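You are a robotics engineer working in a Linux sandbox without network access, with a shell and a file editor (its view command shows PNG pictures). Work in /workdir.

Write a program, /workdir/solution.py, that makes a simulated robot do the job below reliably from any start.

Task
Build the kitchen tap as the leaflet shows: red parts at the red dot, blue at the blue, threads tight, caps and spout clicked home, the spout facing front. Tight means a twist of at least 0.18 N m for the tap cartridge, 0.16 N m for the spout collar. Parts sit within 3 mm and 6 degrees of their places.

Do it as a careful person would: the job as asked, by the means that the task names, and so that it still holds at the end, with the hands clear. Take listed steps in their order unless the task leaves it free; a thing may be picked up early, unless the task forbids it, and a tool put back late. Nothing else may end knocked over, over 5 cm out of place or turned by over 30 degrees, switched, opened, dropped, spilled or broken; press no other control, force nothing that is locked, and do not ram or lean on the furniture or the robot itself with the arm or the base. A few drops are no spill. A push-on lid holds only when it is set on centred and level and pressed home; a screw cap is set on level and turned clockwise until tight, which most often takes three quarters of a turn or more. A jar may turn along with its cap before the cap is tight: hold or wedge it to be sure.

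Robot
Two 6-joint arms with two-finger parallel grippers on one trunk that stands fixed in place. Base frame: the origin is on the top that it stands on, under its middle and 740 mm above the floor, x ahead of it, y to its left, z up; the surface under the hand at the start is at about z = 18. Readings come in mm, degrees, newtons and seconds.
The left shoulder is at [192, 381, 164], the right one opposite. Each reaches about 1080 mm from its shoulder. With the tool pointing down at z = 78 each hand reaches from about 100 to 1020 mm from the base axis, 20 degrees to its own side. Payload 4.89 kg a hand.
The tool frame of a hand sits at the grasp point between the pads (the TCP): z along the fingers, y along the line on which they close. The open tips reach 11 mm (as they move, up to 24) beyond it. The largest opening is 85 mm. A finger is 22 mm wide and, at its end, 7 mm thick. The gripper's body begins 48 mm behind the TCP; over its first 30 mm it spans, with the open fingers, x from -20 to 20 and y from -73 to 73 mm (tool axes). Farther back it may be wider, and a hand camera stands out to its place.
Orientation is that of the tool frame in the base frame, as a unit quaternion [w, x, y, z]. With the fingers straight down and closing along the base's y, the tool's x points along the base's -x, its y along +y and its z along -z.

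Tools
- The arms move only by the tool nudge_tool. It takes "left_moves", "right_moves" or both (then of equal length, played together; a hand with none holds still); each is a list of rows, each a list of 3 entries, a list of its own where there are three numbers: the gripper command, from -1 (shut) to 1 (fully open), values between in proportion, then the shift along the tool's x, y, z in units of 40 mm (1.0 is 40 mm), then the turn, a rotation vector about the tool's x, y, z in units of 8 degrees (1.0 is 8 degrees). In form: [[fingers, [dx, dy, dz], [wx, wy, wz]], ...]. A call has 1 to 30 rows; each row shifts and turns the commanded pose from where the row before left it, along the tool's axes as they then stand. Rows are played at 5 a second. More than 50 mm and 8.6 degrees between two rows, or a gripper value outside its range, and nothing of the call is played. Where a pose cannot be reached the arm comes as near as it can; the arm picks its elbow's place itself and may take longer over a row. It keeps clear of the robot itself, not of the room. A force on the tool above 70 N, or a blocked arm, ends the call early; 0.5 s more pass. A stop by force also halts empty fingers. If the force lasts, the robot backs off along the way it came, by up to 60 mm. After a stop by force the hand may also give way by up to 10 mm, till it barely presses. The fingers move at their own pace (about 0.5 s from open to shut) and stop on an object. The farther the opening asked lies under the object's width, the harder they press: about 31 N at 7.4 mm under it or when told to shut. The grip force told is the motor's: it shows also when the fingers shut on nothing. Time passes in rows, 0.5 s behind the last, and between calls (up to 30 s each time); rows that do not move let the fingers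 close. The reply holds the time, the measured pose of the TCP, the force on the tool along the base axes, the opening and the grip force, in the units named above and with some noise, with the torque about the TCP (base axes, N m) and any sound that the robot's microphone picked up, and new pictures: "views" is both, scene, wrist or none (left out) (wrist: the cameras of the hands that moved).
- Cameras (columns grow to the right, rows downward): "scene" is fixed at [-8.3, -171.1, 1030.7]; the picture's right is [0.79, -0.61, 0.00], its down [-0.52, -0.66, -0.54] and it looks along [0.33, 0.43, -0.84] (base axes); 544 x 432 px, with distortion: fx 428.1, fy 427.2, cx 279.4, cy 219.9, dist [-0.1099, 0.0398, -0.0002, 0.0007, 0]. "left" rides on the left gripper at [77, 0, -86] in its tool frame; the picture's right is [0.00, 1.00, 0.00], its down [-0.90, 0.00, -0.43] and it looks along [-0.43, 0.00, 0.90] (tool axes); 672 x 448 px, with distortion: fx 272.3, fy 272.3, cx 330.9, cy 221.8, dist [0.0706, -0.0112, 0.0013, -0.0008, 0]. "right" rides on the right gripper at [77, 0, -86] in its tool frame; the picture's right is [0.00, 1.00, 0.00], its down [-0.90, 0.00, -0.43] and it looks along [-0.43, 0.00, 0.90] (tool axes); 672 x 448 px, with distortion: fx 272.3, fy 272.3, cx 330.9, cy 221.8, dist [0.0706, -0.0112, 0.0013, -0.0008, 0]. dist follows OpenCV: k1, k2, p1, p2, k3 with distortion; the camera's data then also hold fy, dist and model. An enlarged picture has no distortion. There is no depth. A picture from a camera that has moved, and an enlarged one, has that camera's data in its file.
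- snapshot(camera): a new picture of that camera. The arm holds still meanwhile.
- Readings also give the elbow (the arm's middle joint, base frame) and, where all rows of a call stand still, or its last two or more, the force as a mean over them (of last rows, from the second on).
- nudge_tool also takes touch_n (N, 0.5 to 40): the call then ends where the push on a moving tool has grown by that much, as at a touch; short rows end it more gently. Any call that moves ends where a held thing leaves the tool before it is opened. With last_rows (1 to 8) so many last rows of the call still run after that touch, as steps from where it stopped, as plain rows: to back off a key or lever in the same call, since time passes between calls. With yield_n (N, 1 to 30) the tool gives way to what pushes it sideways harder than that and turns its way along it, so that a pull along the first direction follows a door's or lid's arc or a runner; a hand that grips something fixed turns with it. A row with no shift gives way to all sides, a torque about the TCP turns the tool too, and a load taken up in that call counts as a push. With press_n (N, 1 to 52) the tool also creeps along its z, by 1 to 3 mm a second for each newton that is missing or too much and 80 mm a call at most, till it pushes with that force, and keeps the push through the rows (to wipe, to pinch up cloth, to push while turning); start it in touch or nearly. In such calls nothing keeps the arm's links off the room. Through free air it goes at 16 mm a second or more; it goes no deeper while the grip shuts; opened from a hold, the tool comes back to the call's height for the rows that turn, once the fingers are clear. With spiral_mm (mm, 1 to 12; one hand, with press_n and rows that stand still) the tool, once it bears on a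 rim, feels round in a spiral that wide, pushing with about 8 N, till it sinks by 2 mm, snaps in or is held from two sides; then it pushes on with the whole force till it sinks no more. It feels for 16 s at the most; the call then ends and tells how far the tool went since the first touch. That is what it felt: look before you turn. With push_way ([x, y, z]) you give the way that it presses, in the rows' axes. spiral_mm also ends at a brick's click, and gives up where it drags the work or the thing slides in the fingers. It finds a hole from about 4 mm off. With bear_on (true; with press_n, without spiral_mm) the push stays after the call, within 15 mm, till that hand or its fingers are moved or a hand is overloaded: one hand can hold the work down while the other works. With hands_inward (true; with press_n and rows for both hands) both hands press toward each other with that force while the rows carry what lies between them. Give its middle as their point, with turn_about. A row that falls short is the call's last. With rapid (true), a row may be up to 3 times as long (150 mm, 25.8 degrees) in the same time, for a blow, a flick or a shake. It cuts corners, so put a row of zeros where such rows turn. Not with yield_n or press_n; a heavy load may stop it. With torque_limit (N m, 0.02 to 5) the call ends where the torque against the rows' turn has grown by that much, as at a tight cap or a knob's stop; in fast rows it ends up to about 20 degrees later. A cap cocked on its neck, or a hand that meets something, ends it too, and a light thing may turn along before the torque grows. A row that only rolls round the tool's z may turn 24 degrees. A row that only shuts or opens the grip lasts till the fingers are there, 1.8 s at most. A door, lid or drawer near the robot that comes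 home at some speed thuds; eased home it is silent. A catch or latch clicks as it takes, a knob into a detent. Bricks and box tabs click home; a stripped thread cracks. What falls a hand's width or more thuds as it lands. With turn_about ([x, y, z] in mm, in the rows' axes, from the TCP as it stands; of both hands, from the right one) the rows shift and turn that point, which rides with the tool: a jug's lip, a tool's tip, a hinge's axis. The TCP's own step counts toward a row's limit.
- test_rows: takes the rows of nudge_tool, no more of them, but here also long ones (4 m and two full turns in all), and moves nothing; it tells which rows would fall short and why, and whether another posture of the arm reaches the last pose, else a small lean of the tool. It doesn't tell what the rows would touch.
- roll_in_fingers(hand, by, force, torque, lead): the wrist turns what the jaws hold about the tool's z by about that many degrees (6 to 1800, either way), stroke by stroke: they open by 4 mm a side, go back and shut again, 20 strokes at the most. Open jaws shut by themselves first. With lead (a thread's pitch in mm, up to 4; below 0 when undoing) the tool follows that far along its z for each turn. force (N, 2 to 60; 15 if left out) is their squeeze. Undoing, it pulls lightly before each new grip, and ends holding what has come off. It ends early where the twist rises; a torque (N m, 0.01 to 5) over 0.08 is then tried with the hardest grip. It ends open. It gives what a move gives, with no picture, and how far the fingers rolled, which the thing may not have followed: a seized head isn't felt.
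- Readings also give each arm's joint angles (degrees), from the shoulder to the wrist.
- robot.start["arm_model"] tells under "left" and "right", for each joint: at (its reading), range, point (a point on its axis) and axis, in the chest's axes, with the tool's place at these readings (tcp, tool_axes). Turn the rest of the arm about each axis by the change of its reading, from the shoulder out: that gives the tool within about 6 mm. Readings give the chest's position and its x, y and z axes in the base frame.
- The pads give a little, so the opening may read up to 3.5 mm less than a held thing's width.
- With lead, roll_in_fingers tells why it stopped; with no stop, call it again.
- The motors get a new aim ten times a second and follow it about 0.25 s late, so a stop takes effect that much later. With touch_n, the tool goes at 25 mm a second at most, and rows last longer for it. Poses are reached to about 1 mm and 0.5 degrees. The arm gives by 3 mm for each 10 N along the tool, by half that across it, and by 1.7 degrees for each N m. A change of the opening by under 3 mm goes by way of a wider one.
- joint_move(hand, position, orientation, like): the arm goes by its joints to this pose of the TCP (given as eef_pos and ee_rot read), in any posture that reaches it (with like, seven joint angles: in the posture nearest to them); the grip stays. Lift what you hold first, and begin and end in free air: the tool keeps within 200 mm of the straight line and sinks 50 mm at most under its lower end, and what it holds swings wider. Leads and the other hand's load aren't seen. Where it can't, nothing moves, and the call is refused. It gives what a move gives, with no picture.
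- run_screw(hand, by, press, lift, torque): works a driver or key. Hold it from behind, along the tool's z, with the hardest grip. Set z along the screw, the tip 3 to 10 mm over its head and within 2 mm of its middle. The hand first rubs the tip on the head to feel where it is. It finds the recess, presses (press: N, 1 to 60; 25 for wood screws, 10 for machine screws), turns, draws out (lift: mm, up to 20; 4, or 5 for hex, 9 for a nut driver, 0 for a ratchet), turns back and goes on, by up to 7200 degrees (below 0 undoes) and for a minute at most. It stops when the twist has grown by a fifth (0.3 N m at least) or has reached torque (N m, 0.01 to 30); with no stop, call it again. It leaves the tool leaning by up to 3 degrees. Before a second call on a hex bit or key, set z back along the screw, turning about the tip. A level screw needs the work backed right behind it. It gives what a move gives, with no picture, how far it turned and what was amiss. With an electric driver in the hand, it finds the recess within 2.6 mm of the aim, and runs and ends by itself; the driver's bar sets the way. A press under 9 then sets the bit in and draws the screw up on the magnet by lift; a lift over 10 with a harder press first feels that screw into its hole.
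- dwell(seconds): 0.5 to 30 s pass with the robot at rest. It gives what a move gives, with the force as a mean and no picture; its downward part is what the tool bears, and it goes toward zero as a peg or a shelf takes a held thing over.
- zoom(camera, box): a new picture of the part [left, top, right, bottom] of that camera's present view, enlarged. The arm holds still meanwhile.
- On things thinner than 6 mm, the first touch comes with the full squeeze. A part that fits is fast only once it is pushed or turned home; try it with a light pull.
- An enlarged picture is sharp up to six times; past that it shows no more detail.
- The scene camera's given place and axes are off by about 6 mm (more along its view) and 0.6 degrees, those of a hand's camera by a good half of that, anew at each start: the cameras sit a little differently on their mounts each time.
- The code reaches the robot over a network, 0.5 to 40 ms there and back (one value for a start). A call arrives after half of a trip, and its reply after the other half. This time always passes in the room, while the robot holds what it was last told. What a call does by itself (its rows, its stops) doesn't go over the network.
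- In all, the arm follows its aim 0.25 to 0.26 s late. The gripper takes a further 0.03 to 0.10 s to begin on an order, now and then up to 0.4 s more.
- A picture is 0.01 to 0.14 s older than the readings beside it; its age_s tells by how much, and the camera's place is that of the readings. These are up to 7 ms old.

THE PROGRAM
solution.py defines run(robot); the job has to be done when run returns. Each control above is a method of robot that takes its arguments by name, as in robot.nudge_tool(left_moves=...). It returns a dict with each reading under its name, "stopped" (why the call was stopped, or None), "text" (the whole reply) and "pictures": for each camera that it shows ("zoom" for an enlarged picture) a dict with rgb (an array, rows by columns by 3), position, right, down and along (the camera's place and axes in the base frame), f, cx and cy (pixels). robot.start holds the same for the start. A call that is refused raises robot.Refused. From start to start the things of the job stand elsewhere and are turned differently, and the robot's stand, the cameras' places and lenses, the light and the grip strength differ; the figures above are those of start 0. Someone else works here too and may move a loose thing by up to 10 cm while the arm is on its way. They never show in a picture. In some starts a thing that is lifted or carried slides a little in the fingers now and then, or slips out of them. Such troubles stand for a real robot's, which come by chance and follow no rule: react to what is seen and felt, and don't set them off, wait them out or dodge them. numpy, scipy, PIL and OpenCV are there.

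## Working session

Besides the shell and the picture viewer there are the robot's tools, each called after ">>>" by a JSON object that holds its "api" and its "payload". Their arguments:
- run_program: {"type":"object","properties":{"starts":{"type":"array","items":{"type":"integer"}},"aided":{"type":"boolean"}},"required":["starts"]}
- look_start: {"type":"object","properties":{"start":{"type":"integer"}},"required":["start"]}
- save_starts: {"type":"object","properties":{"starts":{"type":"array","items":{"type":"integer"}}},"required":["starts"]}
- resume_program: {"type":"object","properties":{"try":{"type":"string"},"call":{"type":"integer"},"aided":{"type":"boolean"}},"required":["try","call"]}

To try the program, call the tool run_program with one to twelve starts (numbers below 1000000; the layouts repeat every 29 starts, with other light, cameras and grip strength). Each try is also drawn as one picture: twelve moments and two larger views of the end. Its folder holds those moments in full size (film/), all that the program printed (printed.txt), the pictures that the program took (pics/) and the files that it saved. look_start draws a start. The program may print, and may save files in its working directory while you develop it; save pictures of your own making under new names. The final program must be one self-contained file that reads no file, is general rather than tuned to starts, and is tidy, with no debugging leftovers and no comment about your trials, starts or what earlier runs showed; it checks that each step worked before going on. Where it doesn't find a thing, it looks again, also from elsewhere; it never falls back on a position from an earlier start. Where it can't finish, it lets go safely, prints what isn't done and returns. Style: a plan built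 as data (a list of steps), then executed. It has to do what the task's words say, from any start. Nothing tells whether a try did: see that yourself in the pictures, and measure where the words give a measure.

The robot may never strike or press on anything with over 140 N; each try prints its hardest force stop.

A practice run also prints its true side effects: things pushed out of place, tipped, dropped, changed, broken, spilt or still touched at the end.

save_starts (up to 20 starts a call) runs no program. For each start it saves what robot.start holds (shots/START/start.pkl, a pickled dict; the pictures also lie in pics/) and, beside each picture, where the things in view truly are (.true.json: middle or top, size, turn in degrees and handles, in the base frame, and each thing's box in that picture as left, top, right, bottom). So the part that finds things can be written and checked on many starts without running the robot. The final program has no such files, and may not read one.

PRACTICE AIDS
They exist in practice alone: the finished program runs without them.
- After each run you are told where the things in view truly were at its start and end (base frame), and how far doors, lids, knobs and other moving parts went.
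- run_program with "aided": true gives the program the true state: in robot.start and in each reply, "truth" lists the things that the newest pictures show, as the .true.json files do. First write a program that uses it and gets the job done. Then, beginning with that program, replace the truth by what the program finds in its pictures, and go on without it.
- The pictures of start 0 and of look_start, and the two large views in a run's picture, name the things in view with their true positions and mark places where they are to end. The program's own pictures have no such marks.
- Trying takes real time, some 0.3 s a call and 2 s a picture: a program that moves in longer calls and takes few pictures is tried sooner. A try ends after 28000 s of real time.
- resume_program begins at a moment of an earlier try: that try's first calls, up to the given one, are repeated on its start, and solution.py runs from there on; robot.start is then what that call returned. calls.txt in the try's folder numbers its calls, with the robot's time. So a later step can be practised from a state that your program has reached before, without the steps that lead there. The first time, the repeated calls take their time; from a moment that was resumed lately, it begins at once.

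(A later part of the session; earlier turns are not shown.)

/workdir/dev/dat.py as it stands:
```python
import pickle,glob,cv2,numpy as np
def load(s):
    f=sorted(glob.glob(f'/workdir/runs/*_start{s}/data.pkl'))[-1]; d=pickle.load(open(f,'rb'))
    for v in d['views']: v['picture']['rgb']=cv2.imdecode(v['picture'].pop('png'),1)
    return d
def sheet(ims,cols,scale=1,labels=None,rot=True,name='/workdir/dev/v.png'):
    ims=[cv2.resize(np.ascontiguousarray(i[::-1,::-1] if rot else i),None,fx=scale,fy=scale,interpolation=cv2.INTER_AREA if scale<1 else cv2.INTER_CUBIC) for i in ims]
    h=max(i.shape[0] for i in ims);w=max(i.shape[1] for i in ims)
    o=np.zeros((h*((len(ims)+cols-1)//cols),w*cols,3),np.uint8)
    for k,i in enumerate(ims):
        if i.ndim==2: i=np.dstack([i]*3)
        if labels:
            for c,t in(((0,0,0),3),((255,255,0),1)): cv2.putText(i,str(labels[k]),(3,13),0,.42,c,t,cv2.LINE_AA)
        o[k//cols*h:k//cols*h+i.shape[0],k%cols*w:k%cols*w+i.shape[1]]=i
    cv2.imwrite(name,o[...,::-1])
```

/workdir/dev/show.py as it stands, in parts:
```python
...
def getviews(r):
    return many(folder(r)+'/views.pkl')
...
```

```bash
cd /workdir/dev; cat wrap.py mk.sh; cat show.py show2.py; cat ev4.py; cat exhead.py; ls ../runs | tr '\n' ' '; df -h /workdir | tail -1
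```

```text
# ---- development wrapper ----
import pickle as _pk, time as _tm, traceback as _tb
_run = run
_S = {'clock': 0, 'n': 0, 'pics': 0}
def _f(w):
    if isinstance(w, np.ndarray): return str(np.round(w, 2).tolist()).replace(' ', '')
    if isinstance(w, (float, np.floating)): return '%.2f' % w
    return str(w)
def note(*words):
    with open('log.txt', 'a') as f: f.write('%d %.0f p%d ' % (_S['n'], _S['clock'], _S['pics'] - 1) + ' '.join(map(_f, words)) + '\n')
_ask, _look = Hand.ask, Hand.look
def _ask2(self, tool, **a):
    _S['n'] += 1
    try: r = _ask(self, tool, **a)
    except Trouble as e: note('REFUSED', tool, e); raise
    _S['clock'] = r.get('clock', _S['clock']); h = self.name
    extra = [l for l in r['text'].split('\n') if not l.startswith(('left', 'right', 'chest', 'clock', 'stops so far'))]
    with open('trace.txt', 'a') as f:
        f.write('%d %.1f %s %s ' % (_S['n'], _S['clock'], tool, {k: (len(v) if 'moves' in k else v) for k, v in a.items() if k not in ('like', 'orientation', 'hand', 'position', 'push_way', 'camera', 'box')}) + ' '.join(str(r.get(h + '_' + k, '')).replace(' ', '') for k in ('eef_pos', 'ft_force', 'wrist_torque', 'width', 'grip_force', 'joint angles')) + ' ' + (str(extra)[:400] if tool != 'zoom' else '') + '\n')
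    if tool == 'test_rows' and 'short' in r['text']: note('short', r['text'][:200].replace('\n', ' '))
    if 'heard' in r['text']: note([l for l in extra if 'heard' in l])
    if tool == 'zoom': _S['last'] = r
    return r
def _look2(self, points):
    v = _look(self, points); r = _S.pop('last'); p = dict(r['pictures']['zoom']); p['png'] = cv2.imencode('.png', p.pop('rgb'))[1]
    with open('views.pkl', 'ab') as f: _pk.dump(dict(picture=p, tool=v.tool, mount=self.mount, w=self.width, joints=self.joints, truth=r.get('truth'), n=_S['n']), f)
    _S['pics'] += 1
    return v
Hand.ask, Hand.look = _ask2, _look2
_fit = fit
def fit(views, shape, pose, spread, blockers, *a, **k):
    m = _fit(views, shape, pose, spread, blockers, *a, **k)
    name = [q.name for q in SEARCH_ORDER + [SPOUT] if q.shape is shape]
    if name and k.get('rounds') != 12:
        with open('fits.pkl', 'ab') as f: _pk.dump(dict(pic=_S['pics'] - 1, nviews=len(views), kind=name[0], prior=pose, spread=spread, score=m.score, pose=m.pose), f)
    return m
def run(robot):
    t0 = _tm.process_time()
    try: _run(robot)
    finally: print('clock', _S['clock'], 'calls', _S['n'], 'pics', _S['pics'], 'cpu', round(_tm.process_time() - t0))
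cd /workdir/dev; cat p1_base.py p2_vision.py p3_arm.py p4_*.py p5_*.py > t.py; cat t.py wrap.py $1 > ../solution.py
from ev import *
import glob
KINDS={k.name:k for k in SEARCH_ORDER+[SPOUT]}
def many(f):
    o=[]
    with open(f,'rb') as h:
        while True:
            try: o.append(pickle.load(h))
            except EOFError: return o
def folder(r): return '/workdir/runs/'+r.replace('s','_start')
@cache
def getviews(r):
    return many(folder(r)+'/views.pkl')
def getview(r,k,mount=None):
    v=dict(getviews(r)[k]); v['picture']=dict(v['picture']); v['picture']['rgb']=cv2.imdecode(v['picture']['png'],1); return v,mkview(v,mount)
if __name__=='__main__':
    ims=[];lab=[];raw=sys.argv[1]=='raw'
    for a in sys.argv[1+raw:]:
        r,ks=a.split(':')
        for k in map(int,ks.split(',')):
            v,V=getview(r,k)
            if raw: ims.append(v['picture']['rgb']); lab.append(f'{r} {k}'); continue
            F=[f for f in many(folder(r)+'/fits.pkl') if f['pic']==k]
            for tag,f,p in [('prior',F[0],F[0]['prior'])]+[('%.2f'%f['score'],f,f['pose']) for f in F[-2:]]:
                ims.append(draw(V,v['picture']['rgb'],KINDS[f['kind']].shape,p,[],size=400)); lab.append(f'{r} {k} {tag}')
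    sheet(ims,2 if raw and len(ims)<5 else 3,(.9 if len(ims)<5 else .62) if raw else 1,lab)
from show import *
ims=[];lab=[]
for a in sys.argv[2:]:
    r,ks=a.split(':')
    for k in map(int,ks.split(',')):
        v,V=getview(r,k); F=[f for f in many(folder(r)+'/fits.pkl') if f['pic']-f['nviews']<k<=f['pic'] and f['pic']-k<2]
        f=F[0] if sys.argv[1]!='best' else max(F,key=lambda f:f['score'])
        ims.append(draw(V,v['picture']['rgb'],KINDS[f['kind']].shape,f['prior' if sys.argv[1]=='prior' else 'pose'],[],size=440)); lab.append(f"{r} {k} {f['score']:.2f}")
sheet(ims,3,1,lab)
from ev import *
L=pickle.load(open('layouts.pkl','rb'))
def station(s):
    l=L[s]; off=round([t for t in l if t['name']=='tap spout'][0]['centre'][1]+11,-1); st=Station(shift(348,240+off))
    for t in l:
        k=t['name'].split()[-1]; col='red' if t['centre'][1]>240+off else 'blue'
        kind=dict(cartridge=CARTRIDGE[col],shroud=SHROUD,handle=HANDLE,cap=CAP[col],collar=COLLAR).get(k)
        if not kind: continue
        R=turn(z=t['yaw'])@turn(y=t['tilt'])
        if t['tilt']>2:
            c=[p for (ss,n),v in SV.items() if ss==s for sc,p in v[:1] if k[:4] in n and norm(carry(p,kind.shape.middle)-t['centre'])<6]
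            if k=='cartridge' and c: R=pose_of(axes=c[0])
            elif k!='cartridge':
                peg=min((carry(st.tap,(*p,30)) for p in SMALL_PEGS),key=lambda p:norm(p-t['centre'])); a=heading(t['centre']-peg); R=turn(z=a)@turn(y=t['tilt'])@turn(z=t['yaw']-a)
        st.loose.append(Part(kind,shift(*t['centre'])@R@shift(*-kind.shape.middle)))
    for p in WASHER_PEGS: st.loose.append(Part(WASHER,st.tap@shift(*p,35)))
    st.loose.append(Part(SPOUT,st.tap@shift(*SPOUT_HOLDER)@turn(z=-40)@turn(y=2.3)))
    return st
SV={**pickle.load(open('sv1.pkl','rb')),**pickle.load(open('sv7.pkl','rb'))}
if __name__=='__main__':
  for s in (list(map(int,sys.argv[1:])) or range(29)):
    st=station(s); o=''; T=time.time()
    for nm in('washer','cartridge','shroud','handle','cap','collar','spout'):
        ps=sorted([p for p in st.loose if p.kind.name.endswith(nm)],key=lambda p:-p.middle[1])
        for p,port in zip(ps,('red','blue') if nm not in('collar','spout') else ('middle',)):
            k=p.kind; seats=[st.on_port(port,k.seat)@turn(z=y) for y in k.yaws]; t0=time.time(); ARM.aim=np.eye(4); B=Builder.__new__(Builder); B.hand=ARM; B.station=st; B.barred=[]; pl=B.planner(p); tg=st.target(k,port)
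            try:
                g,goal=B.plan_taking(p,tg); o+=' ASIDE'*(goal is not tg); ln=180-tilt_of(inverse(p.pose)@g.tool)
                if ln>25 or g.band is not k.bands[0]: o+=f" {nm[:4]}(r{norm((p.middle-ARM.base)[:2]):.0f} c{g.cost:.0f} w{g.band.width} {time.time()-t0:.0f}s b{ln:.0f} t{180-tilt_of(g.tool):.0f} p{g.opening-g.band.width:.0f} g{ARM.gap(g.tool,hand_balls(g.opening),pl.obstacles):.1f})"
            except Trouble as e: o+=f' {nm}:NONE{p.middle.round()}'
            st.loose.remove(p); p.pose=st.on_port(port,k.home)@turn(z=k.yaws[0]); st.built[k,port]=p
    print(s,round(time.time()-T),o,flush=True)
import numpy as np, pickle
from scipy.spatial.transform import Rotation as Rot
from PIL import Image
def RR(q): return Rot.from_quat([q[1],q[2],q[3],q[0]]).as_matrix()
DOWN=np.diag([-1.,1,-1])
def rz(a): return Rot.from_euler('z',a,degrees=True).as_matrix()
def ry(a): return Rot.from_euler('y',a,degrees=True).as_matrix()
def rx(a): return Rot.from_euler('x',a,degrees=True).as_matrix()
class X:
    def __init__(s,robot): s.robot=robot; s.r=robot.start; s.g={'left':1,'right':1}; s.K={c:p for c,p in robot.start['pictures'].items()}
    def brief(s,h,tag=''):
        r=s.r; print(tag,r['clock'],r[h+'_eef_pos'],r[h+'_ee_rot'],'F',r[h+'_ft_force'],'T',r[h+'_wrist_torque'],'w',r[h+'_width'],r[h+'_grip_force'],r[h+'_joint angles'],r['stopped'],[l for l in r['text'].split('\n') if not l.startswith(('left_','right_','chest','clock'))])
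    def goto(s,h,p,R,g=None,step=40,hold=1,**kw):
        if g is not None: s.g[h]=g
        g=s.g[h]; p=np.array(p,float)
        r=s.r; p0=np.array(r[h+'_eef_pos']); R0=RR(r[h+'_ee_rot'])
        rv=Rot.from_matrix(R0.T@R).as_rotvec(degrees=True)
        n=int(max(1,np.ceil(np.linalg.norm(p-p0)/step),np.ceil(np.linalg.norm(rv)/8)))
        rows=[];Rc=R0
        for i in range(n):
            rows.append([g,list(Rc.T@(np.array(p)-p0)/n/40),list(rv/n/8)])
            Rc=Rc@Rot.from_rotvec(rv/n,degrees=True).as_matrix()
        rows+=[[g,[0,0,0],[0,0,0]]]*hold
        for i in range(0,len(rows),30):
            s.r=s.robot.nudge_tool(**{h+'_moves':rows[i:i+30]},**kw)
            if s.r['stopped']: break
        s.brief(h,str(p))
    def snap(s,name,cam):
        r=s.robot.snapshot(camera=cam); Image.fromarray(r['pictures'][cam]['rgb']).save(name+'.png'); return r
    def zoom(s,name,cam,box):
        r=s.robot.zoom(camera=cam,box=box)
        Image.fromarray(r['pictures']['zoom']['rgb']).save(name+'.png'); pickle.dump(r['pictures']['zoom'],open(name+'.pkl','wb')); return r
    def zoomat(s,name,h,P,half):
        R=RR(s.r[h+'_ee_rot']); c=np.array(s.r[h+'_eef_pos'])+R@[77,0,-86]
        v=R.T@(np.array(P)-c); d=v@[-.428,0,.904]; u=331+272*v[1]/d; w=222+272*(v@[-.904,0,-.428])/d; k=272*half/d
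        return s.zoom(name,h,[int(max(0,u-1.5*k)),int(max(0,w-k)),int(min(672,u+1.5*k)),int(min(448,w+k))])
    def look(s,h,P,dist,pitch,yaw=0):
        "camera axis at P; pitch 0 is straight down"
        R=rz(yaw)@ry(25.3-pitch)@DOWN
        al=R@[-.428,0,.904]; c=np.array(P)-dist*al
        s.goto(h,c-R@[77,0,-86],R,hold=2)
    def jm(s,h,p,R,settle=True):
        a=Rot.from_matrix(R).as_quat()
        s.r=s.robot.joint_move(hand=h,position=[float(v) for v in p],orientation=[a[3],a[0],a[1],a[2]],like=s.r[h+'_joint angles']); s.cmd=(np.array(p,float),R)
        if settle: s.r=s.robot.dwell(seconds=.5)
    def jlook(s,h,P,dist,pitch,yaw):
        R=rz(yaw)@ry(25.3-pitch)@DOWN
        s.jm(h,np.array(P)-dist*(R@[-.428,0,.904])-R@[77,0,-86],R)
    views=[]
    def zz(s,h,tag,P,half):
        r=s.zoomat('z',h,P,half); v=dict(r['pictures']['zoom']); v.update(tag=tag,cmd=s.cmd,p=s.r[h+'_eef_pos'],q=s.r[h+'_ee_rot'],h=h,r={k:w for k,w in s.r.items() if k not in('pictures','text')}); s.views.append(v)
        pickle.dump(s.views,open('views.pkl','wb'))
    def n(s,h,rows,tag='',**kw):
        s.r=s.robot.nudge_tool(**{h+'_moves':rows},**kw); s.brief(h,tag)
    def grip(s,h,w):
        s.g[h]=w/42.5-1; s.n(h,[[s.g[h],[0,0,0],[0,0,0]]],f'grip{w}')
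002_start1 004_start0 005_start0 006_start0 007_start0 008_start0 009_start0 010_start0 011_start0 011_start29 011_start58 012_start1 012_start7 013_start10 013_start11 013_start13 013_start2 013_start20 013_start23 013_start26 013_start28 013_start3 013_start5 013_start6 013_start8 014_start20 014_start8 015_start20 016_start0 016_start10 017_start1 017_start10 017_start17 017_start2 017_start20 017_start22 017_start24 017_start26 017_start28 017_start3 017_start6 017_start8 018_start8 019_start6 /dev/vda        252G  3.2G   79G   4% /
```

View /workdir/start0/pics/000_scene.png

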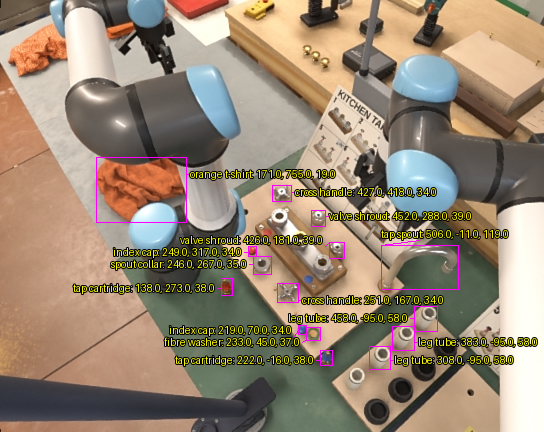

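```bash
cd /workdir/dev; mkdir -p old2; cp p?_*.py old2/; cat ev.py | head -40; cat ih.py; python3 - <<'E'
import pickle
s=pickle.load(open('/workdir/shots/0/start.pkl','rb'))
print(s['arm_model']['left']['range'])
import sys; sys.path.insert(0,'.')
from show import *
v=getviews('017s3')[10]; print(cv2.imdecode(v['picture']['png'],1).shape, v['truth'][:2])
E
```

```text
import sys; sys.path.insert(0,'/workdir/dev')
from t import *
from dat import *
import time,pickle
np.set_printoptions(precision=2,suppress=True,linewidth=200)
def fingers(w):
    h,tip=w/2,tip_reach(w)
    return [b for s in(-1,1) for b in(box((-11,11),(s*h,s*(h+7)),(tip-10,tip)),box((-11,11),(s*h,s*(h+14)),(tip-38,tip-7)),box((-20,20),(s*(h-2),s*(h+36)),(-70,tip-36)))]
ARM=Arm('left',pickle.load(open('/workdir/shots/0/start.pkl','rb')))
def mkview(v,mount=None): return View(v['picture'],v['tool'],v['mount'] if mount is None else mount,placed(v['tool'],finger_solids(min(85,v['w'])))+ARM.trunk(v['joints']))
def calibrate(d):
    V=[v for v in d['views'] if v['tag'] in('find','cal')]
    m0=V[0]['mount']; tap0=spot_tap(mkview(V[0])); mount,tap=m0,tap0; S=[]; sc=[]
    for v in V:
        view=mkview(v,mount)
        for shape,place in LANDMARKS:
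            m=fit([view],shape,tap@shift(*place),(3,3,5,0,0,0),placed(tap,DECK+SIDE_PORTS+MIDDLE_PORT[:1]),axes=along(view.eye,carry(tap,place))[:3,:3]); sc.append(m.score)
            if m.score>.7: S.append((view,place,view.project(origin(m.pose))))
        mount,tap,miss=solve_mount(S,m0,tap0)
    return mount,tap,miss,np.array(sc),m0
def draw(view,rgb,shape,pose,bl=None,crop=True,size=300):
    sk=view.sketch(shape,pose,bl,detail=20); px=view.project(carry(pose,sk.edges)); c=view.project(carry(pose,shape.middle)); r=1.25*shape.radius*view.focal/((carry(pose,shape.middle)-view.eye)@view.camera[:3,2])
    k=size/(2*r); M=np.array([[k,0,size/2-k*c[0]],[0,k,size/2-k*c[1]]]); im=cv2.warpAffine(rgb,M,(size,size),flags=cv2.INTER_CUBIC)
    for p in px*k+M[:,2]: cv2.circle(im,tuple((p*16).astype(int)),12,(0,255,255),-1,cv2.LINE_AA,4)
    return im
if __name__=='__main__':
    C={}
    for s in [1,2,3,5,6,7,8,10,11,13,20,23,26,28]:
        d=load(s); t0=time.time(); mount,tap,miss,sc,m0=calibrate(d); e=inverse(m0)@mount; C[s]=mount,tap
        print(s,origin(tap),round(heading(tap[:3,0]),2),origin(e),turn_vector(e),miss.max().round(2),len(miss),sc[2::3],round(time.time()-t0,1))
    pickle.dump(C,open('/workdir/dev/calib.pkl','wb'))
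from show import *
import re,collections
out=collections.defaultdict(list)
for d in sorted(glob.glob(f'/workdir/runs/{sys.argv[1]}_*')):
    r=d.split('/')[-1].replace('_start','s'); F=many(d+'/fits.pkl'); V=getviews(r); lastp=-9
    for l in open(d+'/log.txt'):
        m=re.match(r'\d+ \d+ p(\d+) in hand',l)
        if not m: continue
        k=int(m[1]); again=k==lastp+1; lastp=k
        if again: continue
        f=[x for x in F if x['pic']==k]; kind=KINDS[f[0]['kind']]; v=V[k]; nm=kind.name.split()[-1]
        mid=kind.shape.middle if nm!='spout' else np.array([59.5,0,83.])
        c=carry(f[0]['prior'],mid); T=[t for t in v['truth'] if t['name'].endswith(nm)]
        if not T: continue
        t=min(T,key=lambda t:norm(c-t['centre'])); R=v['tool'][:3,:3]
        e=lambda p:(carry(p,mid)-t['centre'])@R
        b=max(f,key=lambda x:x['score']); beta=180-tilt_of(inverse(v['tool'])@f[0]['prior'])
        out[nm+('L' if beta>50 else '')].append((r,k,e(f[0]['prior']),e(f[0]['pose']),e(b['pose']),t['tilt'],tilt_of(f[0]['prior'])))
    getviews.cache_clear()
for k,v in out.items():
    P,Q=np.array([x[2] for x in v]),np.array([x[3] for x in v])
    print(k,len(v),'prior',P.mean(0),P.std(0),'firm',Q.mean(0),Q.std(0),'tilt',[x[5] for x in v if x[5]>2])
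    for x in v:
        if max(norm(x[2]),norm(x[4]))>1.9: print('    ',x[0],x[1],x[2].round(1),x[3].round(1),x[4].round(1),x[5])
[[-170.0, 170.0], [-95.0, 112.0], [0.0, 0.0], [2.0, 164.0], [-66.0, 273.0], [-170.0, 170.0], [-175.0, 175.0]]
(448, 672, 3) [{'name': 'fibre washer', 'centre': [233.0, 435.0, 37.0], 'size': [32.0, 30.0, 3.0], 'yaw': -90.0, 'tilt': 0, 'foot_top_z': [35.0, 38.0]}, {'name': 'valve shroud', 'centre': [371.0, 414.0, 39.0], 'size': [39.0, 37.0, 26.0], 'yaw': -79.0, 'tilt': 0, 'foot_top_z': [26.0, 53.0]}]
```

```bash
cd /workdir/runs; grep -h "seen" 017_*/log.txt | awk '{k=$5; s=$6; if ($5=="red"||$5=="blue") {k=$6; s=$7}; print k, s}' | sort -k1,1 -k2,2n | awk '{a[$1]=a[$1]" "$2} END {for (k in a) print k, substr(a[k],1,110)}'; grep "TROUBLE" 017_*/log.txt | grep -v "sit right\|to be seen" | cut -c1-150
```

```text
no  collar collar spout spout spout spout spout spout spout spout spout spout spout spout spout spout spout spout
shroud  0.44 0.48 0.49 0.53 0.53 0.54 0.54 0.56 0.56 0.58 0.58 0.59 0.59 0.60 0.60 0.61 0.61 0.61 0.64 0.65 0.66 0.66
cap  0.62 0.64 0.66 0.66 0.67 0.69 0.70 0.72 0.74 0.74 0.75 0.75 0.75 0.75 0.76 0.76 0.77 0.77 0.77 0.77 0.77 0.78
washer  0.71 0.73 0.73 0.74 0.74 0.75 0.75 0.75 0.75 0.76 0.76 0.76 0.76 0.76 0.76 0.77 0.77 0.77 0.77 0.77 0.78 0.78
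cartridge  0.56 0.59 0.60 0.61 0.61 0.62 0.63 0.64 0.66 0.66 0.66 0.67 0.67 0.68 0.68 0.69 0.69 0.70 0.72 0.72 0.72 0.73
handle  0.40 0.40 0.44 0.45 0.45 0.45 0.45 0.46 0.46 0.47 0.47 0.47 0.47 0.47 0.48 0.48 0.48 0.48 0.49 0.49 0.49 0.50
collar  0.53 0.56 0.56 0.56 0.58 0.59 0.59 0.61 0.62 0.62 0.63 0.63 0.64 0.64 0.64 0.65 0.66 0.67 0.67 0.67 0.67 0.67
017_start1/log.txt:176 477 p33 TROUBLE the fingers did not close on it
017_start10/log.txt:104 183 p23 TROUBLE stopped in row 4 (left hand): the held thing left the tool; the commanded pose is now the measured one
017_start10/log.txt:330 737 p62 TROUBLE the fingers did not close on it
017_start17/log.txt:227 550 p43 TROUBLE the fingers did not close on it
017_start20/log.txt:162 396 p31 TROUBLE stopped in row 1 (left hand): the held thing left the tool; the commanded pose is now the measured one
017_start22/log.txt:238 571 p44 TROUBLE the fingers did not close on it
017_start22/log.txt:267 634 p52 TROUBLE the fingers did not close on it
017_start22/log.txt:296 695 p60 TROUBLE the fingers did not close on it
017_start22/log.txt:326 761 p68 TROUBLE the fingers did not close on it
017_start22/log.txt:358 826 p76 TROUBLE stopped in row 7 (left hand): the held thing left the tool; the commanded pose is now the measured one
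017_start22/log.txt:513 1064 p107 TROUBLE stopped in row 8 (left hand): the held thing left the tool; the commanded pose is now the measured one
017_start24/log.txt:260 600 p48 TROUBLE the fingers did not close on it
017_start26/log.txt:274 663 p51 TROUBLE the fingers did not close on it
017_start6/log.txt:278 624 p51 TROUBLE stopped in row 8 (left hand): the held thing left the tool; the commanded pose is now the measured one
017_start6/log.txt:392 803 p75 TROUBLE stopped in row 11 (left hand): the force on the tool changed by as much as was asked; the commanded pose now li
017_start6/log.txt:438 951 p95 TROUBLE there is no way to take it
017_start6/log.txt:557 1361 p148 TROUBLE there is no way to take it
017_start6/log.txt:592 1489 p163 TROUBLE there is no way to take it
017_start8/log.txt:173 479 p33 TROUBLE the arm did not get there
```

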